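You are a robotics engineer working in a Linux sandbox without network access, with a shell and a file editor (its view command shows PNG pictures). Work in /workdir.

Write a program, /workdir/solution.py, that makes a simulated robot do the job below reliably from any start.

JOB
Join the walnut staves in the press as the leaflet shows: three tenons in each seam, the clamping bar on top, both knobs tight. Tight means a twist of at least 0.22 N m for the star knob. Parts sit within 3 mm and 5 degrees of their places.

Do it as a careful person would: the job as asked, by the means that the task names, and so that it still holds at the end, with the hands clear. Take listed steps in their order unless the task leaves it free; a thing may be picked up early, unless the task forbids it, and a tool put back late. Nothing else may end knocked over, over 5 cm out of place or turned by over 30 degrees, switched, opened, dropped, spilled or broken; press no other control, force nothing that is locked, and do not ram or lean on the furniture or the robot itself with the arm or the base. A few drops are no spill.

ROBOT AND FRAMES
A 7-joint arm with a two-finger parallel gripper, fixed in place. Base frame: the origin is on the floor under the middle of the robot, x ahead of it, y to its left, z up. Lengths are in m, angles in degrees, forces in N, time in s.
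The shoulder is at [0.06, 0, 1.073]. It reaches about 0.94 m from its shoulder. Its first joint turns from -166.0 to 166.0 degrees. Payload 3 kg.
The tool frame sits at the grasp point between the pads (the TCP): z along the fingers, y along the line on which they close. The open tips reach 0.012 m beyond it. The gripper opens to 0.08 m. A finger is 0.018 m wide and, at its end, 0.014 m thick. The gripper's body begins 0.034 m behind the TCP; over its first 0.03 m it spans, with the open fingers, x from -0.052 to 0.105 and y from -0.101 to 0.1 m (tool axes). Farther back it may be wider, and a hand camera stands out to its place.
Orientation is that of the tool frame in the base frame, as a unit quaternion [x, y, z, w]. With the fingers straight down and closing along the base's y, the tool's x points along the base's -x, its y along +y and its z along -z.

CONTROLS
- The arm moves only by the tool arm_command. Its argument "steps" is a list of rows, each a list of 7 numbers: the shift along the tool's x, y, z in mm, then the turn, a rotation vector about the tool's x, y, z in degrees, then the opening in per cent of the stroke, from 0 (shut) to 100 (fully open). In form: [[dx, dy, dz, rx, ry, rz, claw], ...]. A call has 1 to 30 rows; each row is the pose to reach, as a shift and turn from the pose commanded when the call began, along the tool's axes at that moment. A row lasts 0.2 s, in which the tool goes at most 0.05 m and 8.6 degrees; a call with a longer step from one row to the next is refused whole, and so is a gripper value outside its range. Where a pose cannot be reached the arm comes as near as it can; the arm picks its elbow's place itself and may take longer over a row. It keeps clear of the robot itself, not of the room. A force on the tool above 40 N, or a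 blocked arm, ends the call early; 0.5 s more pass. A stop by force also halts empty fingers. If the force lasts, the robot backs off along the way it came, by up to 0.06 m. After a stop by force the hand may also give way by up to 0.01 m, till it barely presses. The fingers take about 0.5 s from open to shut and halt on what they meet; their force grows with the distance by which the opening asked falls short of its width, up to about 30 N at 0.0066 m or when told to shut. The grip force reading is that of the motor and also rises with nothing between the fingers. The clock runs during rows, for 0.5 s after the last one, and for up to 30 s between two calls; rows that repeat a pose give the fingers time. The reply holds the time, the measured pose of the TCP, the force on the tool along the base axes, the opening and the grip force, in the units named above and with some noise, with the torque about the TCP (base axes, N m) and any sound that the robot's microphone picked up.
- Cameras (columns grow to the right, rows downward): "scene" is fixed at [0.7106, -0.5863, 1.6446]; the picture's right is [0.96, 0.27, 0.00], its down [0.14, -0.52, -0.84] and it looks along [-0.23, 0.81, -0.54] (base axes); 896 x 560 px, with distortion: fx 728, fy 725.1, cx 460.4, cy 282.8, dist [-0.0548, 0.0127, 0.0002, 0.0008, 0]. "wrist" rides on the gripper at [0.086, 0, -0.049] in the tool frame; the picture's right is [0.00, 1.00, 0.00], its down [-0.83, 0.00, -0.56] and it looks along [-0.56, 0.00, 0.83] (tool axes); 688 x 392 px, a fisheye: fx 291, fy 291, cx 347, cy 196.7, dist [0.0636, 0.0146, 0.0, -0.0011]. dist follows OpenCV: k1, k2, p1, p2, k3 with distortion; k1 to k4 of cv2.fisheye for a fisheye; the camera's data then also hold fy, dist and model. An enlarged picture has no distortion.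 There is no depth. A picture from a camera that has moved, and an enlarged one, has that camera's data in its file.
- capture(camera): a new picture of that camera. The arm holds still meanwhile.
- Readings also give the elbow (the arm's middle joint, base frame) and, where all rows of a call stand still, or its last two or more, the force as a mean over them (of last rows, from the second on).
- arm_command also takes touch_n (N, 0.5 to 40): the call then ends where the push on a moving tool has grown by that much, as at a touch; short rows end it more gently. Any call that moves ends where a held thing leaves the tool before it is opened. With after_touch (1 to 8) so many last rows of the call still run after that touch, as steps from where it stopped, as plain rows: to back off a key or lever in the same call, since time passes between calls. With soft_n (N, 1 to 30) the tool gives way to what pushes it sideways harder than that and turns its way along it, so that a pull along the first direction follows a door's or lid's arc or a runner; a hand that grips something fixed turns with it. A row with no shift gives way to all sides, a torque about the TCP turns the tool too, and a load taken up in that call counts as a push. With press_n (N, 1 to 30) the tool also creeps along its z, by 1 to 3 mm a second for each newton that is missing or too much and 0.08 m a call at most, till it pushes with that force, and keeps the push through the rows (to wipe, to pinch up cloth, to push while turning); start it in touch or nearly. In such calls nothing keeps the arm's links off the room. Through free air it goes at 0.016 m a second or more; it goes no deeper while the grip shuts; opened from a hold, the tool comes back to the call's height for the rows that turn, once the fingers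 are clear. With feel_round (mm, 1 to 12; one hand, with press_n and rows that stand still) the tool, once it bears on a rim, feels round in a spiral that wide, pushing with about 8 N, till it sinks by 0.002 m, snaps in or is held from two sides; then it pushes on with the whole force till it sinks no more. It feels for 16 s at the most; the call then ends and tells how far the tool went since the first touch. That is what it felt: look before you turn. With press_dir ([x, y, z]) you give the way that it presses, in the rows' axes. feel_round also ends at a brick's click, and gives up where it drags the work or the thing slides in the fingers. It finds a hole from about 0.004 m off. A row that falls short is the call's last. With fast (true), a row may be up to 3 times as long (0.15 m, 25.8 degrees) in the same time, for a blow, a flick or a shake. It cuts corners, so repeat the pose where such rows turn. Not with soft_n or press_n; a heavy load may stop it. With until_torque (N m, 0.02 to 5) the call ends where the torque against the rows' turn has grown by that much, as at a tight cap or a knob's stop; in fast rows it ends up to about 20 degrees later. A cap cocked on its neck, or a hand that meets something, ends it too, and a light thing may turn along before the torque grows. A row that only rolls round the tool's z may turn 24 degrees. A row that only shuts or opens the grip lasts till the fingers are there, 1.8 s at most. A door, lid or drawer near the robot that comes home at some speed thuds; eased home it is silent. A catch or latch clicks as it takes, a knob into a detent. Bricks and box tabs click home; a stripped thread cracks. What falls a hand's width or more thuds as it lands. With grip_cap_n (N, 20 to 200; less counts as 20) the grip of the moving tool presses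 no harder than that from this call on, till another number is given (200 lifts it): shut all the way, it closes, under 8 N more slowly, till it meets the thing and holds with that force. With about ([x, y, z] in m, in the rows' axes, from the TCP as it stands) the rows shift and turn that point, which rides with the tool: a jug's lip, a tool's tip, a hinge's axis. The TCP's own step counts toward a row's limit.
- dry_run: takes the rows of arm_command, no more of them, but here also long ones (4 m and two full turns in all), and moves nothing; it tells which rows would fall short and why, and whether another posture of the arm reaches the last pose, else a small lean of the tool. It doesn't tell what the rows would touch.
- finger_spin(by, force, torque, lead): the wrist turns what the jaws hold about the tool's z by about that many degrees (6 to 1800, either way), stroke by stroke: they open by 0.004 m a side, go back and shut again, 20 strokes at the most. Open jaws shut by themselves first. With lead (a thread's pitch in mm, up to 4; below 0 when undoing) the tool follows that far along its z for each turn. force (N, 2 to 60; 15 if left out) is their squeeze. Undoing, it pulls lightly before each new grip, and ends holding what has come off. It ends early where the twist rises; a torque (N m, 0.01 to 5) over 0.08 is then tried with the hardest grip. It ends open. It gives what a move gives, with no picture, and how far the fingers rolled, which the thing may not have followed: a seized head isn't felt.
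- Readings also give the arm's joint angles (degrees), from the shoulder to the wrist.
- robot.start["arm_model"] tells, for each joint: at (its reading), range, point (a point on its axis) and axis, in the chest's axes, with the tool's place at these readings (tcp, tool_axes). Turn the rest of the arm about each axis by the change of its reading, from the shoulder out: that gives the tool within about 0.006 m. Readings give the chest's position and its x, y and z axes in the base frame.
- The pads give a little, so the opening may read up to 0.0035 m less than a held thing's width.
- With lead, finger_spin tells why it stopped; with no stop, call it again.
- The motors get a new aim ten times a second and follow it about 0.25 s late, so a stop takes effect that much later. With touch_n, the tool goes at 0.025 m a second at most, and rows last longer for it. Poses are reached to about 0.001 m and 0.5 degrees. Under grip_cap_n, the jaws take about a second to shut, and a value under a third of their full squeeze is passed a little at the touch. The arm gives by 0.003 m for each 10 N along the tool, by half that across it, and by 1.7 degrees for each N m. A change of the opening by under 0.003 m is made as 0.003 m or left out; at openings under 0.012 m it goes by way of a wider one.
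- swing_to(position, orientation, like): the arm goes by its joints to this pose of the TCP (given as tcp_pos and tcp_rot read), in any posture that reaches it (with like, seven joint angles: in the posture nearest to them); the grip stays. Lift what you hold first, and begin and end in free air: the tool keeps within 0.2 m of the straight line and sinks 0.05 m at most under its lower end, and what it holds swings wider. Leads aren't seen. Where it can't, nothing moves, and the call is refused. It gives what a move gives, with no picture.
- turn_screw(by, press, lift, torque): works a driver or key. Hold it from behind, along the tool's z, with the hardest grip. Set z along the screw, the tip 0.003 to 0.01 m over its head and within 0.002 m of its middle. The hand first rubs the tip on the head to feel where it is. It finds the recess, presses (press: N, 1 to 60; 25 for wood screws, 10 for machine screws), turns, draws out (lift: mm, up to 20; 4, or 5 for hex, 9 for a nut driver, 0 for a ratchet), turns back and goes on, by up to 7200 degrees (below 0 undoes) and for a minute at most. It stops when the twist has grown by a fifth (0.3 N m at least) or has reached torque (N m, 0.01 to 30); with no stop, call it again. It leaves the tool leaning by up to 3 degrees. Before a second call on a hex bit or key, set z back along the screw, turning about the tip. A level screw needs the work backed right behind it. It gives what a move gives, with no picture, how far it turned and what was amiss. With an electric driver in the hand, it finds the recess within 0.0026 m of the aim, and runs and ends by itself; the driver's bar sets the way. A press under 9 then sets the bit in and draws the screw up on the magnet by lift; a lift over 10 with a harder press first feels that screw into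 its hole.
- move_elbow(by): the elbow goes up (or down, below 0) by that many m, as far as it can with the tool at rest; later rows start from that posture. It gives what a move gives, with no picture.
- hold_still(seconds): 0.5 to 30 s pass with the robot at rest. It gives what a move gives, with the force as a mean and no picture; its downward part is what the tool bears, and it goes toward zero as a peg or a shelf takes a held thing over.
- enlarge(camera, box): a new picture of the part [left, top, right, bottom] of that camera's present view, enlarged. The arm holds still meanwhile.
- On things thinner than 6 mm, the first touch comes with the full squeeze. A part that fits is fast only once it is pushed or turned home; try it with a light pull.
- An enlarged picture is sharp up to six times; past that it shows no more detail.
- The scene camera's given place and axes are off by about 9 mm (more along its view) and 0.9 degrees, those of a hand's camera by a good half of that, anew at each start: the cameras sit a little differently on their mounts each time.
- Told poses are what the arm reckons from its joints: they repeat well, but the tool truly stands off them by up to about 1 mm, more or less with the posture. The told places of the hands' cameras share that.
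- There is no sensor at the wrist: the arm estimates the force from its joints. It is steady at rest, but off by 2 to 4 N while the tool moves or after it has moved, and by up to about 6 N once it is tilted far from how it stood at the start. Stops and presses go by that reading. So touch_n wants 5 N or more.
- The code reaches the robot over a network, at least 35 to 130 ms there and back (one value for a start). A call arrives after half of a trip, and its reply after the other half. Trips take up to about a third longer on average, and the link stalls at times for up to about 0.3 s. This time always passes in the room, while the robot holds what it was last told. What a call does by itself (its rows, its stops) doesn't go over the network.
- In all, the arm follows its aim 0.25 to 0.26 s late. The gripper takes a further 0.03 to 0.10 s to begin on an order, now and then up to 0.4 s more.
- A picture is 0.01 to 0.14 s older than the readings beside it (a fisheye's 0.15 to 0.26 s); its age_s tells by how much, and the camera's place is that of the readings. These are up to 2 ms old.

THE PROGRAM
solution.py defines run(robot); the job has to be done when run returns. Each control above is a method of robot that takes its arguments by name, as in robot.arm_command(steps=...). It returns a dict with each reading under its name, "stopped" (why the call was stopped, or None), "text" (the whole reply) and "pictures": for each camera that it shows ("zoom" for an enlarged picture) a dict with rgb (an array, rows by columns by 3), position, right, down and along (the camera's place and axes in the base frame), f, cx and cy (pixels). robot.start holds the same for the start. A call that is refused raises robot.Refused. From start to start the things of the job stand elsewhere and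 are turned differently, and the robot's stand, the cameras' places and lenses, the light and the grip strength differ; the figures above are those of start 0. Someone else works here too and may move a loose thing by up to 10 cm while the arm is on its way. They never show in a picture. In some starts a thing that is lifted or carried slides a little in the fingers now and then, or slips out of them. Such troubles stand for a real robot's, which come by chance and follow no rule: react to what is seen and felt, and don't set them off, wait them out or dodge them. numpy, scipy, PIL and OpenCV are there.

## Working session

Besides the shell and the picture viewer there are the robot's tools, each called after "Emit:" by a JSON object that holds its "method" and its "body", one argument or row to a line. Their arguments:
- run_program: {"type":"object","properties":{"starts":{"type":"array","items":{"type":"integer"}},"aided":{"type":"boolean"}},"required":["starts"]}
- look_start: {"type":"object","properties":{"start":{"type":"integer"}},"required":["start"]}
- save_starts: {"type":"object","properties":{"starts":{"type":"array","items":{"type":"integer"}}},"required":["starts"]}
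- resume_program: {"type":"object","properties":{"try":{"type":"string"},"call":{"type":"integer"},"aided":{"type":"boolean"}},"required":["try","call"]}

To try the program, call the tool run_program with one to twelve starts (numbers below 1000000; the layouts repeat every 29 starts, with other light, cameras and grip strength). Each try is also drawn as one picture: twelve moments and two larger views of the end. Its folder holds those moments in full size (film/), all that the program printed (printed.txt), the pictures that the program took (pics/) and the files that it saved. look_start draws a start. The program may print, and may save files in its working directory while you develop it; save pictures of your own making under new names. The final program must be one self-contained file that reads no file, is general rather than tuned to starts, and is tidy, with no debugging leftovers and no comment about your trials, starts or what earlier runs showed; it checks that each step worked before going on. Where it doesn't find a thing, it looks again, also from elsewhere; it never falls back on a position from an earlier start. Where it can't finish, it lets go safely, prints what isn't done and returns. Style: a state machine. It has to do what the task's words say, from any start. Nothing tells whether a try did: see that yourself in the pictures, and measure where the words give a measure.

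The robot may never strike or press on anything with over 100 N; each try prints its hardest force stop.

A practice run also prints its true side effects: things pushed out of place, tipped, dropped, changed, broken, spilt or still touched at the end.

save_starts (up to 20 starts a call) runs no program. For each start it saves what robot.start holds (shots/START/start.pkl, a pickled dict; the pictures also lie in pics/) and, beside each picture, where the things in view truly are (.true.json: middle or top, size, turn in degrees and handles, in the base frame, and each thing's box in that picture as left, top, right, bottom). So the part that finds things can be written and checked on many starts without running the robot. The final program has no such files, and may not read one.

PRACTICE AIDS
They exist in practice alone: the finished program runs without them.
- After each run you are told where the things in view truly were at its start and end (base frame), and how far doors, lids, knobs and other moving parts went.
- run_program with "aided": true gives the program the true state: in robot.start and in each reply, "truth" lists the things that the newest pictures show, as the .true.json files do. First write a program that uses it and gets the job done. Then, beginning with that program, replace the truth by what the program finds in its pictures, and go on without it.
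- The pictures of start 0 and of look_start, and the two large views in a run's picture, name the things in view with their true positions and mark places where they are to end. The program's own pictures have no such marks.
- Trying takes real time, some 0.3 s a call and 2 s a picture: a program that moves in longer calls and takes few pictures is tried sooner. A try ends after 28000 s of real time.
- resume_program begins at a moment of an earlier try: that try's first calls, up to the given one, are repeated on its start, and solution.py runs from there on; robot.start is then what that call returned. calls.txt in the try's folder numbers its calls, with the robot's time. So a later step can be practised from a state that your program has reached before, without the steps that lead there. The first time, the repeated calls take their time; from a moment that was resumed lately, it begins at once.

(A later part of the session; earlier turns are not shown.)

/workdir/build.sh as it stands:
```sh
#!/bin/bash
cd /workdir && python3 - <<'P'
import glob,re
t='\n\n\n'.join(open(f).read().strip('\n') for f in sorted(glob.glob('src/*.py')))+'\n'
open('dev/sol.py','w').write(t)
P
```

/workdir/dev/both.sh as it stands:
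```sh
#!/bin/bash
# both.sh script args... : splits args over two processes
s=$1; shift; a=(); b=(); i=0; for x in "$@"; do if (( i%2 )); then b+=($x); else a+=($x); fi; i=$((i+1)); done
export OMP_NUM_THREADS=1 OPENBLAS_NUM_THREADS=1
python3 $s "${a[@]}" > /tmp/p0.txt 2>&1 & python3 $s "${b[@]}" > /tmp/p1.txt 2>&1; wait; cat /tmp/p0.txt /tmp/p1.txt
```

```bash
cd /workdir; cat src/70_plan.py src/65_grips.py
```

```text
# ---------------------------------------------------------------- choosing errands, places and routes

SEAT_DEPTH = {FIRST_STAVE: CHEEK_HEIGHT, INNER_STAVE: TENON_OUT, LAST_STAVE: TENON_OUT, TENON: TENON_LENGTH - TENON_OUT,
              BAR: ROD_HEIGHT - 4 * STAVE_HEIGHT, KNOB: KNOB_CATCH}
HOVER, SLIDE_LIFT = 8 * MM, 2 * MM
UPENDING_WAY = np.array([(17, 22), (17, -22), (6.5, -22), (14, 36)]) * MM
LOWEST_LEVEL = TABLE + 0.153
KNOB_START_ROLL = -140.0
KNOB_CLEAR = 0.052
DETOUR_COST = 2.2
LAST_RESORT = 0.3


class Errand:
    """A part, the grip, swivel and margins with which it is taken, and the pose that it is to have, if that is settled.

    It goes to its seat in the press, is carried, slid or dragged to a better place on the bench, or is turned upright.
    """

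    def __init__(self, part, take, goal, way):
        self.part, self.goal, self.way = part, goal, way
        self.grip, self.swivel, self.margins = take


SEAT, CARRY, SLIDE, DRAG, TURN = "seat", "carry", "slide", "drag", "turn"


class Planner:
    def __init__(self, chain, bench):
        self.chain, self.bench = chain, bench
        self.failed = []

    def has_failed(self, tool):
        """Whether two grips have already failed at about this pose of the tool."""
        return sum(np.abs(tool - other)[:3, 3].max() < 2 * MM and np.abs(tool - other).max() < 0.04 for other in self.failed) > 1

    def next_errand(self):
        """The step that is due, unless a part has fallen or should first be moved to where the hand can get at it."""
        bench, due = self.bench, len(self.bench.built)
        errand = next(filter(None, (self.salvage(part) for part in bench.loose if part.sightings)), None)
        if errand:
            return errand
        standing = [part for part in bench.loose if not part.sightings]
        for kind, steps in sorted(bench.turns().items(), key=lambda item: -item[1][0]):
            parts = [part for part in standing if part.kind is kind and kind is not TENON]
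            for part, step in zip(sorted(parts, key=lambda part: -self.cost(part, steps[-1])), steps):
                budget = self.cost(part, step) - DETOUR_COST
                errand = self.shift_aside(part, step, budget, 1.0)
                if not errand and budget == math.inf:
                    errand = self.shift_aside(part, step, budget, LAST_RESORT) or self.drag_clear(part)
                if errand:
                    return errand
        kind = STEPS[due][0]
        last = bench.turns()[kind][-1]
        for margins in (1.0, LAST_RESORT):
            errands = list(filter(None, (self.fetch(part, due, margins=margins) for part in standing if part.kind is kind)))
            if errands:
                return min(errands, key=lambda errand: errand.grip.cost - 0.9 * min(self.cost(errand.part, last), 30))
        return None

    def salvage(self, part):
        """The next errand for a fallen part. A stave is first stood on the bench, where its edges can be told apart."""
        due = len(self.bench.built)
        is_due = part.kind is STEPS[due][0]
        if part.kind is TENON:
            return is_due and (self.fetch(part, due) or self.drag_clear(part) or self.fetch(part, due, margins=LAST_RESORT))
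        return (is_due and part.kind not in STAVES and self.fetch(part, due, limit=5)
                or self.righting(part) or self.drag_clear(part) or self.righting(part, margins=LAST_RESORT))

    def righting(self, part, pose=None, margins=1.0, limit=math.inf):
        """The best way to take a fallen part so that it can be turned upright or toward that, or None."""
        pose = part.pose if pose is None else pose
        needed = grips_to_right(part.kind, pose)
        costs = {grip: cost + (slant_of(grip.on(pose)) / 40) ** 2 for grip, cost, left in turnings(part.kind)
                 if grip.risk < limit and left < max(needed, 1) and grip.suits(pose)}
        for take in self.takes(self.bench.obstacles(part), pose, sorted(costs, key=costs.get), margins=margins):
            return Errand(part, take, None, TURN)
        return None

    def is_handy(self, part, pose, limit):
        """Whether a grip that costs less than the limit will get a part on from a pose."""
        if part.kind is not TENON and grips_to_right(part.kind, pose):
            return self.righting(part, pose, limit=limit)
        pose = pose @ part.kind.turned_over if lean_of(pose) > 150 else pose
        return self.fetch(part, self.bench.turns()[part.kind][0], raised(pose, 2.5 * MM * (part.kind is TENON)), limit)

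    def cost(self, part, step, pose=None, limit=math.inf):
        errand = self.fetch(part, step, pose, limit)
        return errand.grip.cost if errand else math.inf

    def takes(self, obstacles, pose, grips, gap=0.5 * MM, margins=1.0):
        """Those of the grips with which a part at a pose can be reached and lifted, each with a swivel and the margins."""
        room = Room(self.chain, obstacles, margins)
        beside = Room(self.chain, [body for body in obstacles if body not in (self.bench.surroundings, self.bench.rack)])
        for grip in grips:
            tool, shape = grip.on(pose), grip.kind.shape
            if (self.chain.may_reach(tool) and grip.suits(pose) and room.hand_gap(tool, grip.opening) >= gap
                    and not self.has_failed(tool)):
                way = grip.way_up(pose)
                swivel = room.swivel_for(way, grip.opening, gap=gap)
                least = min(beside.body_gap(pose, shape), 0.0) - 2 * MM
                if (swivel is not None and beside.body_gap(tool @ inverse(grip.hold), shape) > least
                        and self.hub(room, way[-1], LOWEST_LEVEL, (swivel, swivel), grip.opening, None) is not None):
                    yield grip, swivel, margins

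    def still_takes(self, errand):
        """Whether an errand's grip still has room, now that its part has been measured from close by."""
        part, grip = errand.part, errand.grip
        room = Room(self.chain, self.bench.obstacles(part), errand.margins, LEEWAY / 2)
        return room.admits(grip.way_up(part.pose)[:3], grip.opening, gap=-1 * MM, swivel=errand.swivel)

    def spin_grip(self, knob):
        """The tool pose and the swivel for a grip across the lobes of a knob on its rod, with room to roll both ways."""
        room = Room(self.chain, self.bench.obstacles(knob))
        tools = [upright(*knob.pose[:3, 3], yaw_of(knob.pose) + yaw) @ grips_for(KNOB)[0].hold for yaw in range(0, 360, 60)]
        tool = min(tools, key=lambda tool: abs(self.chain.roll(tool) + 75))
        return tool, room.swivel_for([tool], KNOB_CLEAR) or 0.0

    def seat_for(self, room, step, hold, width, near, gap=2 * MM):
        """A seat and a swivel for a part that is held in the given way; of several, the one with the least turning."""
        kind, place = STEPS[step]
        if kind is KNOB and slant_of(hold) > 4:
            return None
        wanted = KNOB_START_ROLL if kind is KNOB else self.chain.roll(near)
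        seats = [self.bench.press.pose @ place @ turn(z=yaw) for yaw in range(0, 360, 30 if kind is KNOB else 180)]
        for seat in sorted(seats, key=lambda seat: abs(self.chain.roll(seat @ hold) - wanted)):
            swivel = room.swivel_for(column_over(seat @ hold, SEAT_DEPTH[kind] + HOVER), width + 0.014, gap=gap)
            if swivel is not None:
                return seat, swivel
        return None

    def fetch(self, part, step, pose=None, limit=math.inf, margins=1.0):
        """The best way to bring a part to its seat when a step is due, or None.

        A later step and a new pose have to leave more room.
        """
        gap = 0.5 * MM + 2 * MM * (step > len(self.bench.built)) + 2.5 * MM * (pose is not None)
        pose = part.pose if pose is None else pose
        obstacles = self.bench.foreseen(step, part)
        room, seats = Room(self.chain, obstacles), {}
        grips = (grip for grip in grips_for(part.kind) if grip.firm and grip.cost < limit)
        for take in self.takes(obstacles, pose, grips, gap, margins):
            grip = take[0]
            if isinstance(grip, EdgeGrip):
                return Errand(part, take, None, CARRY)
            key = grip.hold.tobytes()
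            if key not in seats:
                seats[key] = self.seat_for(room, step, grip.hold, grip.width, grip.on(pose))
            if seats[key]:
                return Errand(part, take, seats[key][0], SEAT)
        return None

    def free_places(self, part, stance):
        """Places on the bench with room for a part in a stance, the nearest first, each with whether it is a mere shift."""
        bench, here = self.bench, upright(*part.middle()[:2, 3], 0, yaw_of(part.pose))
        places = [(far, bench.press.pose @ turn(z=way) @ shift(far) @ turn(z=-way) @ bench.local(here), True)
                  for far in np.arange(0.02, 0.15, 0.02) for way in range(0, 360, 30)]
        for x, y, yaw in itertools.product(np.arange(-0.52, 0.53, 0.04), np.arange(-0.2, 0.2, 0.03), (0, 90)):
            place = at_height(bench.press.pose @ upright(x, y, 0, yaw), 0)
            places.append((0.15 + np.linalg.norm(place[:3, 3] - here[:3, 3]), place, False))
        room = Room(self.chain, bench.obstacles(part, bench.surroundings))
        spare = 0.01 if abs(stance[2, 2]) > 0.99 else 0.05
        return [(place, shifted) for _, place, shifted in sorted(places, key=lambda place: place[0])
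                if bench.on_top(Part(part.kind, place @ stance).outline(), 1.5 * spare)
                and room.body_gap(place @ stance, part.shape) > spare]

    def shift_aside(self, part, step, budget, margins):
        """A way to move a part to where it can be fetched when its step is due, or at least gripped firmly.

        Both grips together have to cost less than the budget.
        """
        obstacles = self.bench.obstacles(part)
        grips = (grip for grip in grips_for(part.kind) if grip.cost < budget)
        takes = list(itertools.islice(self.takes(obstacles, part.pose, grips, margins=margins), 30))
        if not takes:
            return None
        takes = [take for take in takes if take[0].cost < takes[0][0].cost + 3]
        budget -= takes[0][0].cost
        room, can_carry = Room(self.chain, obstacles), any(take[0].firm for take in takes)
        stance = shift(z=TABLE + part.kind.height)
        places = [(place @ stance, shifted) for place, shifted in self.free_places(part, stance) if shifted or can_carry]
        tests = [lambda pose, limit=limit: self.fetch(part, step, pose, min(limit, budget)) for limit in (1.1, 2.6, 5)]
        if not can_carry and budget == math.inf:
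            firm = [grip for grip in grips_for(part.kind) if grip.firm and grip.cost < 8]
            tests.append(lambda pose: next(self.takes(obstacles, pose, firm), None))
        for test, (pose, shifted) in itertools.product(tests, places):
            errands = (self.move_to(room, part, take, pose @ turn(z=yaw), shifted and not yaw)
                       for take in takes for yaw in np.arange(0, 360, part.kind.period))
            errand = test(pose) and next(filter(None, errands), None)
            if errand:
                return errand
        return None

    def drag_clear(self, part):
        """The errand that drags a part to the nearest place on the bench where it can be gripped."""
        bench, kind = self.bench, part.kind
        obstacles = bench.obstacles(part)
        room, beside = Room(self.chain, obstacles), Room(self.chain, bench.obstacles(part, bench.surroundings))
        choices = itertools.product(both_ways(0.2, 0.4) if kind.is_long else [0], (0, 15, 30, -12), range(0, 360, 15))
        grips = sorted((TipGrip(part, *choice) for choice in choices), key=lambda grip: grip.cost)
        takes = list(itertools.islice(self.takes(obstacles, part.pose, grips, margins=LAST_RESORT), 24))
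        least = min(beside.body_gap(raised(part.pose, 2 * MM), kind.shape), 2 * MM) - 1.5 * MM
        for far, way in itertools.product(np.arange(0.02, 0.45, 0.02) if takes else (), range(0, 360, 15)):
            way = bench.press.pose[:3, :3] @ turn(z=way)[:3, 0]
            moves = [shift(*share * far * way) for share in np.linspace(0, 1, 2 + int(far / 0.01))]
            landed = resting(kind, moves[-1] @ part.pose)
            if (bench.on_top(Part(kind, landed).outline(), 0.03) and beside.body_gap(landed, kind.shape) > 0.01
                    and all(beside.body_gap(raised(move @ part.pose, 2 * MM), kind.shape) > least for move in moves)
                    and self.is_handy(part, landed, 4)):
                for take in takes:
                    if room.admits([move @ take[0].on(part.pose) for move in moves], 0.0, gap=-2 * MM, swivel=take[1]):
                        return Errand(part, take, moves[-1] @ part.pose, DRAG)
        return None

    def move_to(self, room, part, take, pose, shifted):
        """The errand that slides or carries a part to a pose, if there is room for it."""
        grip, swivel, _ = take
        column = column_over(pose @ grip.hold, LOOK_HEIGHT[part.kind])
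        if shifted and not grip.firm and room.admits(column, grip.opening, swivel=swivel):
            way = straight(raised(grip.on(part.pose), SLIDE_LIFT), raised(column[0], SLIDE_LIFT), 0.015)
            beside = Room(self.chain, self.bench.obstacles(part, self.bench.surroundings))
            least = min(beside.body_gap(part.pose, part.shape), 3 * MM) - 1 * MM
            if (room.admits(way, grip.width, swivel=swivel)
                    and all(beside.body_gap(tool @ inverse(grip.hold), part.shape) > least for tool in way)):
                return Errand(part, take, pose, SLIDE)
        return Errand(part, take, pose, CARRY) if grip.firm and room.swivel_for(column, grip.opening) is not None else None

    def delivery(self, errand, arm):
        """Brings an errand's goal into line with how its part truly lies in the hand, and gives the route to above it.

        A part that cannot be seated so goes to a free place, if possible to one from which it is easily taken.
        """
        part, width = errand.part, errand.grip.width
        room, hold = Room(self.chain, self.bench.obstacles(), leeway=LEEWAY / 2), inverse(part.pose)
        if errand.way == SEAT:
            errand.goal, swivel = self.seat_for(room, len(self.bench.built), hold, width, arm.pose, gap=0.0) or (None, None)
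            route = swivel is not None and self.route(arm, raised(errand.goal @ hold, SEAT_DEPTH[part.kind] + 2 * HOVER), swivel)
            if route:
                return route
            errand.way, errand.goal = CARRY, None
        planned, others = [errand.goal] * (errand.goal is not None), self.resting_places(errand, arm.pose, room)
        for pose in itertools.islice(itertools.chain(planned, others), 100):
            swivel = room.swivel_for(column_over(pose @ hold, clear_height(part.kind, pose)), width + 0.014, gap=-0.5 * MM)
            route = swivel is not None and self.route(arm, raised(pose @ hold, 0.04), swivel)
            if route:
                errand.goal = pose
                return route
        raise Trouble(f"there is no place for the {part.kind.name}")

    def resting_places(self, errand, near, room):
        """Poses on the bench in which the held part can be let go: by the best stance, the handiest and the nearest."""
        part, opening, hold = errand.part, errand.grip.width + 0.014, inverse(errand.part.pose)
        for _, stance, settled in stances_for(part.kind, hold, opening):
            places = self.free_places(Part(part.kind, near @ part.pose), stance)
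            for limit, (place, _) in itertools.product((1.3, 6, None), places):
                turned = [place @ turn(z=yaw) for yaw in range(0, 360, 60 if part.kind is KNOB else 180)]
                for place in sorted(turned, key=lambda place: abs(self.chain.roll(place @ stance @ hold) + 45)):
                    if (room.admits([place @ stance @ hold], opening, gap=-0.5 * MM)
                            and (limit is None or self.is_handy(part, place @ settled, limit))):
                        yield place @ stance

    def upending(self, tenon, near):
        """Tool poses with which the top of a rod lifts one half of a flat tenon, and then pushes it upright.

        The way gives the place of the tenon's middle: beside the rod, and above its top.
        """
        side, room, ways = np.sign(tenon.pose[0, 2]), Room(self.chain, self.bench.obstacles()), []
        for end, yaw in itertools.product((1, -1), range(0, 360, 30)):
            frame = self.bench.press.pose @ upright(end * ROD_PLACE, 0, ROD_HEIGHT, yaw)
            tools = [frame @ shift(-side * beside, 0, above) @ FINGERS_DOWN @ shift(*-tenon.middle()[:3, 3])
                     for beside, above in UPENDING_WAY]
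            if room.admits(tools, TENON_WIDTH, gap=3 * MM):
                turning = abs(self.chain.roll(tools[0]) - self.chain.roll(near)) / 360
                ways.append((max(map(self.chain.strain, tools)) + turning, tools))
        if not ways:
            raise Trouble("there is no room to turn the tenon upright")
        return min(ways, key=lambda way: way[0])[1]

    def route(self, arm, goal, swivel=0.0):
        """The lowest route to a goal in free air, or None. A hand that is nearer level than upright goes by the joints."""
        room, load = Room(self.chain, self.bench.obstacles(), leeway=LEEWAY), self.bench.held
        ends, swivels, opening = (arm.pose, goal), (arm.swivel, swivel), max(arm.opening, arm.width)
        hang = 0.03 if load is None else max(tool[2, 3] - apply(tool, load.outline())[:, 2].min() for tool in ends)
        rod_top, heights = self.bench.press.pose[2, 3] + ROD_HEIGHT, [tool[2, 3] for tool in ends]
        lowest, over_all = max(min(heights), LOWEST_LEVEL), max(*heights, rod_top + KNOB_HEIGHT + 0.015 + hang)
        levels = np.linspace(lowest, over_all, 1 + math.ceil((over_all - lowest) / 0.06))
        for gap, level in itertools.product((0.012, 0.004) if max(map(slant_of, ends)) < 50 else (), levels):
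            hubs = [self.hub(room, tool, level, (aside, 0.0), opening, load) for tool, aside in zip(ends, swivels)]
            poses = all(hub is not None for hub in hubs) and self.across(room, hubs, opening, gap)
            if poses:
                return Route(hubs[0], poses, [], goal, swivel)
        for level in np.arange(lowest, over_all + 0.2, 0.05):
            hubs = [self.hub(room, tool, level, (aside, aside), opening, load) for tool, aside in zip(ends, swivels)]
            postures = all(hub is not None for hub in hubs) and self.by_joints(room, *map(room.joints, hubs, swivels), opening)
            if postures:
                return Route(hubs[0], [], postures, goal, swivel)
        return None

    def hub(self, room, pose, level, swivels, opening, load):
        """The place at a level or higher, above a pose or near that, which can be reached from it in a straight line.

        The first swivel is kept on the way, the second one is taken there.
        """
        bearing, distance, height = self.chain.polar(pose[:3, 3])
        least = min(0.0, room.hand_gap(pose, opening), room.limb_gap(room.joints(pose, swivels[0])),
                    0.0 if load is None else room.body_gap(pose @ load.pose, load.shape)) - 1 * MM
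        hub = pose.copy()
        for nearer in sorted(np.arange(-0.1, 0.25, 0.02), key=abs):
            hub[:3, 3] = self.chain.from_polar(bearing, distance - nearer, max(level, height))
            if (room.admits([hub], opening, load, max(least, -0.01), swivels[1])
                    and room.admits(straight(pose, hub), opening, load, least, swivels[0])):
                return hub
        return None

    def across(self, room, hubs, opening, gap):
        """The poses of a free way between two hubs, straight or through a lane in front of the press."""
        away = self.bench.press.pose[:3, 1]
        for lane in (math.inf, -0.135, -0.17, -0.21):
            turns = [shift(*away * min(lane - self.bench.local(hub)[1, 3], 0)) @ hub for hub in hubs if lane < 0]
            poses = [pose for leg in itertools.pairwise([hubs[0], *turns, hubs[1]]) for pose in self.chain.sweep(*leg)]
            spare = [min(np.linalg.norm(pose[:2, 3] - hub[:2, 3]) for hub in hubs) for pose in poses]
            if room.admits(poses, opening, self.bench.held, np.minimum(0.15 * np.array(spare), gap) - 1 * MM):
                return poses
        return None

    def by_joints(self, room, first, last, opening):
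        """The postures of a free way from one to another, on which the shoulder raises the arm as far as need be."""
        shares = np.linspace(0, 1, 1 + 5 * max(3, math.ceil(np.abs(last - first).max() / 25)))[:, None]
        for rise in (0, 12, 24, 36, 48):
            postures = first + (last - first) * shares - rise * np.sin(np.pi * shares) * np.eye(7)[1]
            if all(room.fits_posture(joints, opening, self.bench.held, 0.012) for joints in postures):
                return list(postures[::5])
        return None
# ---------------------------------------------------------------- grips

GRIP_WIDTH = {**dict.fromkeys(STAVES, STAVE_THICKNESS), TENON: TENON_THICKNESS, BAR: BAR_WIDTH, KNOB: 37.2 * MM}
GRIP_DEPTHS = {**dict.fromkeys(STAVES, (0.016, 0.008, 0.002)), TENON: (0.004, 0.001), BAR: (0.007, 0.002, -0.004, -0.008),
               KNOB: (0.004, -0.001)}
LOOK_HEIGHT = {**dict.fromkeys(STAVES, 0.09), TENON: 0.055, BAR: 0.11, KNOB: 0.055}
PITCHES, PLAYS = (0, 12, 22, 32, -8), (0.007, 0.003)


def column_over(tool, height):
    return [raised(tool, rise) for rise in np.linspace(0, height, 4)]


def clear_height(kind, pose):
    """How far the tool rises from a part, to be clear of it and to see it."""
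    return LOOK_HEIGHT[kind] + kind.length / 2 * abs(pose[2, 0])


def slant_of(tool):
    return lean_of(tool @ FINGERS_DOWN)


def tip_at(point, yaw, pitch):
    """The tool pose whose lowest fingertip edge is at a point."""
    tool = turn(z=yaw) @ FINGERS_DOWN @ turn(y=pitch)
    return shift(*(point - apply(tool, (-9 * MM * np.sign(pitch), 0, 12 * MM)))) @ tool


class Grip:
    """A way to hold a kind of part: the tool's pose in the part's frame, and a cost that grows with the risk.

    The hand may come in leaning about the part's length; the part then rights itself between the pads.
    A grip that is not firm only serves to slide the part over the bench.
    """

    lean, firm, feel, steepest = np.eye(4), True, 0.0, 45.0

    def on(self, pose):
        return pose @ self.hold @ self.lean

    def suits(self, pose):
        """Whether the fingers can come down on both sides of a part at a pose."""
        tool = pose @ self.hold
        return abs(tool[2, 1]) < 0.72 and slant_of(tool) < self.steepest

    def way_up(self, pose):
        """Tool poses from the grip to above the part: first along the faces that it holds, then straight up."""
        across = (pose @ self.hold)[:3, 1]
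        way = [shift(*rise * unit(UP - across * across[2])) @ self.on(pose) for rise in (0, 0.02, 0.04)]
        return way + column_over(way[-1], clear_height(self.kind, pose) - 0.04)[1:]

    def spares_part(self):
        """Whether the hand's body keeps clear of the part."""
        hand = np.vstack([hand_blocks(0)[:1], HAND_EXTRAS])
        return Blocks([(np.eye(4), self.kind.shape.bulk)]).gaps_to_boxes(self.hold, hand).min() > 2 * HAND_MARGIN

    def holds(self, width):
        return self.widths[0] < width < self.widths[1]


class FaceGrip(Grip):
    """A grip with the pads flat on a part's faces, from its top or from that far round its length."""

    steepest = 95.0

    def __init__(self, kind, offset, depth, yaw, pitch, lean, play, face=0):
        width, height = (kind.height, kind.width) if face % 180 else (GRIP_WIDTH[kind], kind.height)
        askew = abs(wrap(yaw, kind.period))
        self.kind, self.lean = kind, turn(x=lean)
        self.hold = kind.centre @ turn(x=face) @ upright(offset, 0, height / 2 - depth, yaw) @ FINGERS_DOWN @ turn(y=pitch)
        self.width = width + 4.3 * MM * math.sin(math.radians(3 * askew))
        self.widths = width + np.array([-3.5, 6 if kind is KNOB else 2]) * MM
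        self.opening = min(self.width + 2 * play + 0.026 * math.tan(math.radians(abs(lean))), Arm.FULL_OPENING)
        self.firm = abs(offset) < 0.08 and depth > -0.005
        self.risk = (abs(offset) / 0.036 + abs(lean) / (2 if kind is TENON else 5) + 1.2 * (askew > 0)
                     + (GRIP_DEPTHS[kind][0] - depth) / 0.006 + (play < 0.005) + 3 * (not self.firm))
        self.cost = self.risk + abs(pitch) / 7


class EdgeGrip(Grip):
    """A grip with the very fingertips on the edges of a tenon that lies flat. They feel for the surface first."""

    kind, feel, width, widths = TENON, 6 * MM, TENON_WIDTH, (TENON_THICKNESS - 3.5 * MM, TENON_WIDTH + 2 * MM)

    def __init__(self, face, yaw, pitch, along, play):
        self.hold = TENON.centre @ turn(z=face) @ turn(x=-90) @ turn(z=yaw + 90) @ tip_at((along, 0, -1.5 * MM), 0, pitch)
        self.opening = self.width + 2 * play
        self.cost = 3 + abs(pitch) / 10 + abs(along) / (4 * MM) + (play < 0.005)


class TipGrip(Grip):
    """The shut fingertips pressed on top of a part, to drag it."""

    firm, feel, width, opening, widths = False, 4 * MM, 0.0, 0.0, (-1.0, 3 * MM)

    def __init__(self, part, along, pitch, yaw):
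        x, y, _ = apply(part.middle(), (along * part.kind.length, 0, 0))
        top = apply(part.pose, part.shape.point)[:, 2].max()
        self.kind, self.hold = part.kind, inverse(part.pose) @ tip_at((x, y, top), yaw, pitch)
        self.cost = 7 + abs(pitch) / 15 + 10 * abs(along)


def both_ways(*values):
    return [0, *(side * value for value in values for side in (1, -1))]


@functools.cache
def grips_for(kind):
    """All grips with which a kind of part can be taken to its seat or aside, the best first."""
    offsets = both_ways(0.018, 0.036, 0.054, 0.072, 0.11, kind.length / 2 - 0.009) if kind.is_long else [0]
    leans = both_ways(3, 6, 9, 12) if kind is TENON else both_ways(7, 13, 20, 27, 35)
    choices = itertools.product(offsets, GRIP_DEPTHS[kind], range(0, 360, 15 if kind is KNOB else 180), PITCHES, leans, PLAYS)
    grips = [FaceGrip(kind, *choice) for choice in choices if choice[1] > -0.005 or not choice[4]]
    if kind is TENON:
        choices = itertools.product((0, 180), (0, 180), (0, 10, 20, 32, -10), both_ways(5 * MM), (0.006, 0.003))
        grips += [EdgeGrip(*choice) for choice in choices]
    return sorted(filter(Grip.spares_part, grips), key=lambda grip: grip.cost)


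def grips_to_right(kind, pose):
    """How many grips it takes to right a part: one from its end, or a knob's edge, and two from its side or its top."""
    if lean_of(pose) < 30 or kind in REVERSIBLE and lean_of(pose) > 150:
        return 0
    return 1 if (abs(pose[2, 0]) > 0.7 if kind.is_long else lean_of(pose) < 120) else 2


@functools.cache
def stances(kind):
    """The poses on the bench in which a part may be let go, each with a cost and the pose into which it then settles."""
    leans = (0, 12, 24, 90, 100, 108) if kind is KNOB else (0, 180) if kind in REVERSIBLE else (0,)
    leans += (90,) * (kind is not KNOB)
    return [(lean % 180 / 5, *(resting(kind, turn(y=angle) @ turn(z=spin) @ inverse(kind.centre))
                               for angle in (lean, 90 * round(lean / 90))))
            for lean in leans for spin in range(0, 360, 30 if kind is KNOB else 180 if kind.is_long else 90)
            if lean % 180 or not spin]


def stances_for(kind, hold, opening):
    """The stances in which the hand can let go of a part that it holds in some way, the best first."""
    bench = Room(None, [obstacle(shift(z=TABLE), [((-1, -1, -1), (1, 1, 0))])])
    usable = [(cost + (slant_of(tool) / 40) ** 2, stance, settled) for cost, stance, settled in stances(kind)
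              if abs((tool := stance @ hold)[2, 1]) < 0.3 and slant_of(tool) < FaceGrip.steepest
              and bench.hand_gap(tool, opening) > 0]
    return sorted(usable, key=lambda entry: entry[0])


@functools.cache
def turnings(kind):
    """The grips on a fallen part, each with a cost and the number of grips that it takes after it to right the part."""
    if kind is KNOB:
        choices = itertools.product([0], [0.007], range(0, 360, 30), range(-100, 101, 10), [0], PLAYS, (0, 180))
    else:
        choices = itertools.product(both_ways(0.035, 0.07), GRIP_DEPTHS[kind][:3], (0, 180), PITCHES, both_ways(13, 27),
                                    PLAYS, range(0, 360, 90))
    grips = filter(Grip.spares_part, (FaceGrip(kind, *choice) for choice in choices))
    return [(grip, grip.risk + cost, grips_to_right(kind, settled)) for grip in grips
            for cost, _, settled in stances_for(kind, grip.hold, grip.opening)[:1]]
```

```bash
cd /workdir; ./build.sh; (time dev/both.sh dev/t_plan.py $(seq 0 28)) 2>&1 | tail -40
```

```text
0 [baro18 carry 0.02,-0.10>0.48,-0.02,-90]y-21 firsto-18y-21 tenons25 inner innero-36p12 tenonl3s50 tenonl-3 tenonl9 last o-36y-21 baro18y-21 knoby-19 knoby-18 (19s, 467 rows)
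2 [bar carry 0.02,-0.11>0.04,-0.15,-3] first inner innero36s50 last  bar knoby-19 knob (10s, 416 rows)
4 [baro18p-8 carry -0.01,-0.10>0.36,-0.17,180] firsto-18y-21 innero-36y-21 innero-36 last  bar knoby-19 knob (10s, 441 rows)
6 [bar carry -0.02,-0.10>0.12,0.19,0] first inner innero54y-21 last  bars-25 knob knob (12s, 384 rows)
8 [knobp-8 carry 0.02,0.19>0.36,0.10,60] [bar carry -0.03,-0.12>-0.03,-0.14,1] first inner inner last  bar knoby-20 knobs25 (21s, 413 rows)
10 [bar carry -0.02,-0.10>0.00,-0.14,-2] firsto-18y-21 tenons25 inner innero-36 last  bar knoby-19 knob (10s, 406 rows)
12 [knobp-8d-1s50 carry -0.17,0.09>-0.24,-0.08,0] [baro18 carry 0.03,-0.10>0.28,0.10,0] first inner inner last  bars70 knob knob (18s, 414 rows)
14 [knob carry 0.03,0.15>0.11,0.20,-94] [bar carry 0.02,-0.10>-0.01,-0.15,-3] first inner inner last  bar knobs-25 knob (27s, 393 rows)
16 [bar carry -0.02,-0.11>-0.04,-0.14,-0] first tenons25 tenons50 tenons50 inner innero-36 last  bar knoby-19 knob (11s, 424 rows)
18 [bar carry -0.01,-0.10>0.08,0.16,0] first inner innero-36 last  bars-25 knob knob (11s, 369 rows)
20 [bar carry -0.00,-0.09>-0.00,-0.14,0] firsto-36y-21 inner innero-18 last  bar knoby-22 knoby-20 (10s, 450 rows)
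22 [bar carry -0.02,-0.11>0.24,-0.08,-0] first innero18d8 innero36 tenonl3 last  bar knob knob (16s, 441 rows)
24 [bar carry 0.01,-0.12>0.01,-0.14,2] first inners70 innero36 last  bar knob knobs25 (8s, 397 rows)
26 [bar carry 0.06,-0.12>0.06,-0.14,3] firsto-18y-21 inner innero36l13s70 last  bar knoby-21 knoby-20 (19s, 372 rows)
28 [knobp12k carry -0.05,0.14>-0.04,-0.17,0] [bar carry 0.03,-0.11>0.48,-0.02,-90] first innerl-7 innero-36p22l35d8s50 last  bary-21 knoby-20 knob (61s, 402 rows)
1 [baro18 carry -0.02,-0.10>0.24,-0.14,180] first tenons25 innero-18s70y-21 inner last  bar knob knoby-19 (16s, 463 rows)
3 [knobp12l7s70 carry -0.18,0.09>-0.12,-0.17,-60] [baro18 carry -0.02,-0.12>0.28,-0.20,180]y-20 first innero-36y-21 innero-54y-21 last  bary-20 knoby-19 knob (14s, 453 rows)
5 [bar carry -0.02,-0.09>0.08,0.16,0] first tenons25 tenons50 tenons70 inner tenons25 tenons25 inner last  bars-25 knob knob (10s, 415 rows)
7 [knobp12d-1ks25 carry -0.14,0.09>-0.40,0.04,-60] [knob carry 0.03,0.11>0.08,-0.11,60] first inner inner last  bar knob knob (33s, 451 rows)
9 [bar carry -0.03,-0.11>0.52,-0.02,-90] firstl20d8s25 inner innero54p22y-21 last  bary-21 knoby-19 knob (9s, 422 rows)
11 [knobp22 carry -0.08,0.13>-0.08,-0.17,0] [bar carry 0.00,-0.10>0.36,-0.20,0]y-20 first tenons25 tenons70 innero-18 innero-54l13y-21 last  bary-20 knoby-20 knob (13s, 439 rows)
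13 [bar carry 0.01,-0.12>-0.00,-0.14,0] first inner innero-36y-21 last  bar knoby-18 knoby-19 (8s, 385 rows)
15 [knob carry -0.04,0.17>0.24,0.19,0] [knobs-25 carry 0.11,0.11>0.16,0.20,165] first inner innery-21 last  barl7d2 knobs-25 knobs-25 (55s, 383 rows)
17 [bar carry -0.04,-0.12>-0.04,-0.14,-1] first inner inner last  bar knoby-20 knoby-23 (7s, 414 rows)
19 [baro-36p-8l-13d-4 carry 0.00,0.07>0.12,0.19,0] firsto-18y-21 tenons25 tenons25 innero-18 inner last  bars-25 knob knob (11s, 412 rows)
21 [bar carry 0.01,-0.10>0.08,0.19,0] first tenons25 tenons50 tenons50 innero-18y-21 tenons25 inner last  bars-25 knob knob (10s, 448 rows)
23 [knobp-8d-1s50 carry -0.08,0.12>-0.24,-0.08,180] [bar carry 0.01,-0.11>-0.01,-0.15,-178] firstd8 innero-18s70 innero18l-13 tenonp-8d1 last  bar knoby-18 knob (13s, 453 rows)
25 [bar carry 0.01,-0.10>0.52,-0.02,-90] first inners-70 innerl-7 last  bary-21 knob knoby-19 (10s, 400 rows)
27 [bar carry 0.05,-0.09>0.32,0.10,0] firsto-18y-21 innero18d8s25 tenony-18 innerl20 tenony-20 last  bars50 knob knoby-19 (16s, 363 rows)

real	4m21.888s
user	8m4.267s
sys	0m0.213s
```

```bash
cd /workdir; cat src/75_look.py
```

```text
# ---------------------------------------------------------------- looking about

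VIEW_SLACK = (0.3 * MM,) * 3 + (0.03,) * 3


def find_press(arm, eyes):
    """Swings the hand round at a safe height till the wrist camera shows the press; gives it and that view."""
    chain, shape = arm.chain, press_shape()
    first = chain.polar(arm.pose[:3, 3])[0]
    for distance, offset in itertools.product((0.64, 0.52), (0, -40, 40, -80, 80, -120, 120)):
        bearing = first + offset
        spot = upright(*chain.from_polar(bearing, distance, TABLE), bearing)
        station = eyes.facing(spot[:3, 3], 0.55, bearing + 180, 28 if distance > 0.6 else 16)
        if abs(bearing) > 150 or chain.solve(station) is None:
            continue
        arm.run_freely(chain.sweep(arm.pose, station, round_shoulder=True), rest=3)
        arm.set_elbow(0.0)
        view = eyes.shoot(box_points(spot, (0.35, 0.3, 0)))
        eyes.mount.grey = prevailing_grey([view])
        plan = Plan([view], maple, spot, (0.45, 0.6), [TABLE + PRESS_HEIGHT], 3 * MM)
        for pose in plan.rectangles(PRESS_LENGTH, PRESS_WIDTH, 3):
            press = Body(shape, pose)
            search(press, [view], (6 * MM, 6 * MM, 3 * MM, 0.2, 0.2, 1.5))
            refine({press: (press.pose.copy(), (20 * MM, 20 * MM, 5 * MM, 0.08, 0.08, 10.0))}, [view])
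            share, count = agreement(press, [view], tolerance=1.5 * MM)
            if share > 0.7 and count > 0.3 * len(shape.point):
                press.pose = upright(*press.pose[:2, 3], TABLE + PRESS_HEIGHT, yaw_of(press.pose))
                if apply(inverse(press.pose), chain.shoulder)[1] > 0:
                    press.pose = press.pose @ turn(z=180)
                return press, view
    raise Trouble("the press was not found")


class Lookout:
    """Takes the wrist camera to where it sees well, and keeps what is known of the bench up to date."""

    def __init__(self, arm, eyes, planner):
        self.arm, self.eyes, self.planner, self.bench = arm, eyes, planner, planner.bench

    def view_from(self, station, points):
        self.arm.travel(self.planner.route(self.arm, station))
        return self.eyes.shoot(points)

    def stations(self, target, distances, yaws, slants):
        """The tool poses with room about them, from which the wrist camera faces a target."""
        room = Room(self.arm.chain, self.bench.obstacles())
        for distance, yaw, slant in itertools.product(distances, yaws, slants):
            tool = self.eyes.facing(target, distance, yaw, slant)
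            if room.admits([tool], Arm.FULL_OPENING, self.bench.held, gap=0.015):
                yield tool

    def outward(self, target, *offsets):
        """The hand's yaws at which the wrist camera looks away from the robot at a target, or aslant of that."""
        return self.arm.chain.polar(target)[0] + 180 + np.array(offsets)

    def calibrate(self, far_view):
        """Finds the camera's true mount, and the press's pose, from pictures of the press."""
        press, eyes, chain, views = self.bench.press, self.eyes, self.arm.chain, [far_view]
        stations = [press.pose @ upright(0, 0, 0.35, yaw) @ FINGERS_DOWN for yaw in (0, 90, 180, 270)]
        for station in sorted((tool for tool in stations if chain.solve(tool) is not None), key=chain.roll):
            self.arm.travel(self.planner.route(self.arm, station))
            views += [eyes.shoot(box_points(press.pose @ shift(end * 0.11), (0.1, 0.055, 0.01))) for end in (1, -1)]
        views = [view for view in views if lock_on(view, press)]
        refine({press: (press.pose.copy(), (15 * MM, 15 * MM, 0.5 * MM, 0.05, 0.05, 2.0))}, views,
               reaches=(3 * MM, 1.5 * MM, 1 * MM, 0.6 * MM), mount=eyes.mount, slack=VIEW_SLACK)
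        if sum(agreement(press, [view])[0] > 0.7 for view in views) < max(5, len(views) - 1):
            eyes.mount.error = np.eye(4)
            raise Trouble("the pictures of the press do not agree")

    def survey(self):
        """Checks all loose things against new pictures and finds those that are missing, from other sides if need be."""
        bench, views = self.bench, []
        for back, aslant, slants in ((0.0, 0, (28, 20, 12, 36, 44)), (0.08, 45, (14, 22, 30, 40)), (-0.08, -45, (22, 14, 30, 40))):
            spots = [bench.press.pose @ shift(along, back, -PRESS_HEIGHT) for along in np.linspace(-0.42, 0.42, 5)]
            for spot in spots[::1 if bench.local(self.arm.pose)[0, 3] < 0 else -1]:
                yaws = self.outward(spot[:3, 3], aslant, aslant / 2, 0)
                for station in itertools.islice(self.stations(spot[:3, 3], (0.55, 0.65), yaws, slants), 1):
                    views.append(self.view_from(station, box_points(spot, (0.22, 0.25, 0.03))))
            self.eyes.mount.grey = prevailing_grey(views)
            self.find_leaflet(views)
            self.take_stock(views)
            for stave in [part for part in bench.loose if part.kind is MORTISED_STAVE]:
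                self.identify(stave)
            bench.sort_outer_staves(views)
            if bench.rack:
                self.inspect_rack()
            for kind in bench.missing():
                if sum(count for other, count in bench.missing().items() if other.material is kind.material) < 3:
                    self.look_for_fallen(kind, views)
            if not bench.missing():
                return

    def find_leaflet(self, views):
        """The leaflet leans at the back of the bench, where the hand has to keep clear of it."""
        bench, trials = self.bench, []
        if bench.leaflet and agreement(bench.leaflet, views, bench.in_view(bench.leaflet), tolerance=2 * MM)[0] > 0.5:
            return
        shape = leaflet_shape()
        for along in np.arange(-0.42, 0.43, 0.035):
            leaflet = Body(shape, bench.press.pose @ shift(along) @ LEAFLET_LINE)
            near = sorted(views, key=lambda view: -view.sees(apply(leaflet.pose, shape.point)).sum())[:2]
            search(leaflet, near, (12 * MM, 4 * MM, 7 * MM, 0.2, 1.5, 0.9))
            refine({leaflet: (leaflet.pose.copy(), (20 * MM,) * 3 + (1.0, 3.0, 3.0))}, near, reaches=(5 * MM, 3 * MM))
            trials.append((agreement(leaflet, near, tolerance=2 * MM)[0], leaflet))
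        share, leaflet = max(trials, key=lambda trial: trial[0])
        bench.leaflet = leaflet if share > 0.5 else None

    def take_stock(self, views):
        bench = self.bench
        for part in [part for part in (*bench.loose, bench.rack) if part and part.kind is not TENON and not part.sightings]:
            others = bench.in_view(part)
            in_sight = agreement(part, views, others)[1] > 0.2 * len(part.shape.point)
            if in_sight and fit_standing(part, views, others, doubt=2 * MM, tolerance=1 * MM) < GOOD_FIT:
                bench.forget(part)
        missing, area = bench.missing(), (bench.press.pose @ shift(0, 0.06), (0.62, 0.33))
        staves = sum(missing[kind] for kind in STAVES) - sum(part.kind is MORTISED_STAVE for part in bench.loose)
        found = find_parts(LAST_STAVE, staves, views, *area, bench.in_view())
        bench.loose += found
        for stave in found:
            if mortise_darkness(stave, views, bench.in_view(stave)) > 0.25:
                stave.become(MORTISED_STAVE)
                fit_standing(stave, views, bench.in_view(stave), doubt=2 * MM)
        if not bench.rack:
            bench.rack = next(iter(find_parts(RACK, 1, views, *area, bench.in_view())), None)
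        for kind in (BAR, KNOB):
            bench.loose += find_parts(kind, missing[kind], views, *area, bench.in_view())

    def identify(self, stave):
        """Chalk ticks mark the edges that have mortises: an inner stave has them along its lower edge too."""
        middle, ratios = stave.middle()[:3, 3], []
        blocks = [(thing.pose, thing.shape.solids) for thing in self.bench.things()]
        ticks = tick_points(stave, True)[:, 0, 20]
        yaws = [yaw_of(stave.pose) + side + aslant for aslant in (0, 30, -30, 55, -55) for side in (90, -90)]
        stations = list(self.stations(middle, (0.3, 0.4), yaws, (36, 24, 48)))
        stations.sort(key=lambda tool: behind_blocks((tool @ self.eyes.mount.pose)[:3, 3], ticks, blocks).sum())
        for _ in range(4):
            if not stations:
                break
            view = self.view_from(stations[0], stave.outline(0.005))
            stations = [tool for tool in stations if np.linalg.norm(tool[:3, 3] - stations[0][:3, 3]) > 0.1]
            if fit_standing(stave, [view], self.bench.in_view(stave), doubt=3 * MM) < GOOD_FIT:
                break
            ratios += tick_ratios(stave, view, self.bench.in_view(stave))
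            if len(ratios) >= 2 and not 0.25 < np.median(ratios) < 0.55:
                stave.become(INNER_STAVE if np.median(ratios) > 0.4 else FIRST_STAVE)
                return
        self.bench.forget(stave)

    def inspect_rack(self):
        """Finds which way round the rack stands and which of its slots hold a tenon."""
        bench, trials = self.bench, []
        middle = bench.rack.pose[:3, 3]
        stations = self.stations(middle, (0.26, 0.36, 0.46), self.outward(middle, 0, 40, -40), (18, 28, 8, 40))
        views = [self.view_from(station, bench.rack.outline(0.02)) for station in itertools.islice(stations, 1)]
        pose = bench.rack.pose
        bench.forget(bench.rack)
        for yaw in (0, 90):
            rack = Part(RACK, pose @ turn(z=yaw))
            tenons = [Part(TENON, rack.pose @ slot) for slot in RACK_SLOTS]
            trials.append((fit_standing(rack, views, bench.in_view() + tenons), rack))
        quality, rack = max(trials, key=lambda trial: trial[0])
        if quality > GOOD_FIT:
            tenons = [Part(TENON, rack.pose @ slot) for slot in RACK_SLOTS]
            bench.rack = rack
            bench.loose += tenons
            for tenon in tenons:
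                others = bench.in_view(tenon)
                if (colour_share(tenon, views, others) < 0.6
                        or fit_standing(tenon, views, others, doubt=0.7 * MM, tolerance=0.4 * MM) < GOOD_FIT):
                    bench.forget(tenon)

    def look_for_fallen(self, kind, views):
        """Takes a close look at the largest patches of a part's colour that nothing known explains."""
        bench, spots = self.bench, []
        for view in views:
            for outline in patches(view, kind.material, bench.lookalikes(kind))[:4]:
                spot = view.surface_at(outline.mean(axis=0), bench.things()) + SPOT_HEIGHT * UP
                area = cv2.contourArea(outline) / view.scale(spot) ** 2
                if bench.on_top(spot) and area > 0.4 * kind.length * kind.width:
                    spots.append((area, spot))
        spots = [spot for _, spot in sorted(spots, key=lambda pair: -pair[0])]
        for _ in range(3):
            if not spots or self.look_at(kind, spots[0]):
                return
            spots = [spot for spot in spots if np.linalg.norm(spot - spots[0]) > kind.shape.radius + 0.015]

    def look_at(self, kind, spot):
        """Looks for a part that lies in any way near a spot; tells whether it has been found."""
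        bench, views = self.bench, self.close_views(kind, spot)
        part = len(views) == 2 and find_fallen(kind, spot, views, bench.lookalikes(kind), bench.in_view())
        if part:
            bench.loose.append(part)
        return bool(part)

    def close_views(self, kind, spot):
        """Two views of all within a part's reach of a spot, as unhidden as may be and from well apart."""
        reach = kind.shape.radius + 0.015
        blocks = [(thing.pose, thing.shape.solids) for thing in self.bench.things()]
        about = box_points(shift(*spot), (reach / 3, reach / 3, 0.004))
        yaws = self.outward(spot, 0, 40, -40, 80, -80, 120, -120, 180)
        stations = list(self.stations(spot, reach + np.array([0.16, 0.28]), yaws, (30, 15)))
        eyes = [(tool @ self.eyes.mount.pose)[:3, 3] for tool in stations]
        cost = [behind_blocks(eye, about, blocks).mean() + np.linalg.norm(eye - spot) for eye in eyes]

        def pair_cost(pair):
            apart = np.linalg.norm(unit(eyes[pair[0]] - spot) - unit(eyes[pair[1]] - spot))
            return cost[pair[0]] + cost[pair[1]] - min(apart, 0.65)

        pair = min(itertools.combinations(range(len(stations)), 2), key=pair_cost, default=())
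        height = min(spot[2] - TABLE, kind.length / 2)
        half = np.array([math.sqrt(reach ** 2 - height ** 2)] * 2 + [height + 0.035])
        return [self.view_from(stations[k], box_points(shift(*spot), half)) for k in pair]

    def end_views(self, part, yaw):
        """Close views of both ends of a long part, if possible with the hand at the given yaw."""
        ends = [part.pose @ shift(side * (part.kind.length / 2 - 0.012)) for side in (1, -1)]
        views = []
        for end in sorted(ends, key=lambda end: np.linalg.norm((end - self.arm.pose)[:3, 3])):
            stations = self.stations(end[:3, 3], (0.22, 0.3, 0.4), yaw + np.array([0, 90, -90, 180]), (22, 34, 10))
            views += [self.view_from(station, box_points(end, (0.04, 0.035, 0.02))) for station in itertools.islice(stations, 1)]
        return views

    def confirm(self, part, views):
        """Measures a loose part from close above it, with any other views. Tells whether it is still about where it was."""
        bench, before = self.bench, part.pose.copy()
        views, others = [*views, self.eyes.shoot(part.outline(0.012))], bench.in_view(part)
        if part.sightings:
            fit_freely(part, [*part.sightings, *views], others)
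            confirmed = agreement(part, views, others, tolerance=1.2 * MM)[0] > GOOD_FIT
        else:
            confirmed = fit_standing(part, views, others, doubt=3 * MM) > SURE_FIT
        if not confirmed:
            part.pose = before
            return False
        if bench.in_rack(part):
            for other in [bench.rack, *(other for other in bench.loose if other is not part and bench.in_rack(other))]:
                other.pose = shift(*(part.pose[:2, 3] - before[:2, 3])) @ other.pose
        return True

    def measure_load(self, *more_points):
        """Measures how the held part lies between the fingers; gives the view, which also holds the other points."""
        part = self.bench.held
        swings = part.kind is TENON and (abs(part.pose[1, 1]) < 0.97 or abs(hang_angle(part)) > 40)
        outline = box_points(shift(*part.middle()[:3, 3]), (0.03, 0.016, 0.028)) if swings else part.outline(0.004)
        outline[:, 0] = np.clip(outline[:, 0], -0.04, 0.075)
        view = self.eyes.shoot(np.vstack([apply(self.arm.pose, outline), *more_points]))
        (fit_swung if swings else fit_in_hand)(part, view)
        return view

    def measure_built(self, part, seat):
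        """Measures a part that has been set in the press, from another side if need be; tells whether it is seated.

        One that is seen to stand higher keeps that pose, with the view as its sighting.
        """
        others, prior = self.bench.in_view(part), (3 * MM, 3 * MM, 1.5 * MM, 0.5, 0.5, 1.0)
        stations = self.stations(seat[:3, 3], (0.25, 0.35), self.outward(seat[:3, 3], 0, 45, -45), (22, 34, 44))
        points = Part(part.kind, raised(seat, 0.005)).outline(0.008)
        for station in itertools.chain([None], itertools.islice(stations, 2)):
            view = self.eyes.shoot(points) if station is None else self.view_from(station, points)
            trials = []
            for height in np.linspace(0, SEAT_DEPTH[part.kind], 1 if station is None else 5):
                part.pose = raised(seat, height)
                search(part, [view], (1 * MM,) * 3 + (0.3,) * 3, others)
                refine({part: (part.pose.copy(), prior)}, [view], others)
                trials.append((quality_of(part, [view], others), part.pose))
            quality, part.pose = max(trials, key=lambda trial: trial[0])
            if quality > GOOD_FIT and colour_share(part, [view], others) > 0.2:
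                if np.all(np.abs(twist_of(inverse(seat) @ part.pose)) < (6 * MM, 3 * MM, 4.5 * MM, 4, 4, 4)):
                    part.sightings = ()
                    return True
                part.sightings, seen = [view], part.pose
            part.pose = seat
        if part.sightings:
            part.pose = seen
        return not part.sightings and colour_share(part, [view], others) > 0.7

    def measure_knob(self, knob, place):
        """Measures the height and the turn of a knob on its rod; tells whether it is there."""
        others, trials = self.bench.in_view(knob), []
        view = self.eyes.shoot(knob.outline(0.008))
        for yaw in (0, 20, 40):
            trial = Part(KNOB, upright(*(self.bench.press.pose @ place)[:2, 3], knob.pose[2, 3], yaw_of(knob.pose) + yaw))
            search(trial, [view], (0.7 * MM, 0.7 * MM, 1.5 * MM, 0, 0, 6.0), others)
            refine({trial: (trial.pose.copy(), (1 * MM, 1 * MM, 3 * MM, 0.1, 0.1, 20.0))}, [view], others)
            trials.append((quality_of(trial, [view], others), trial.pose))
        quality, pose = max(trials, key=lambda trial: trial[0])
        if quality > GOOD_FIT:
            knob.pose = pose
        return quality > GOOD_FIT
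```

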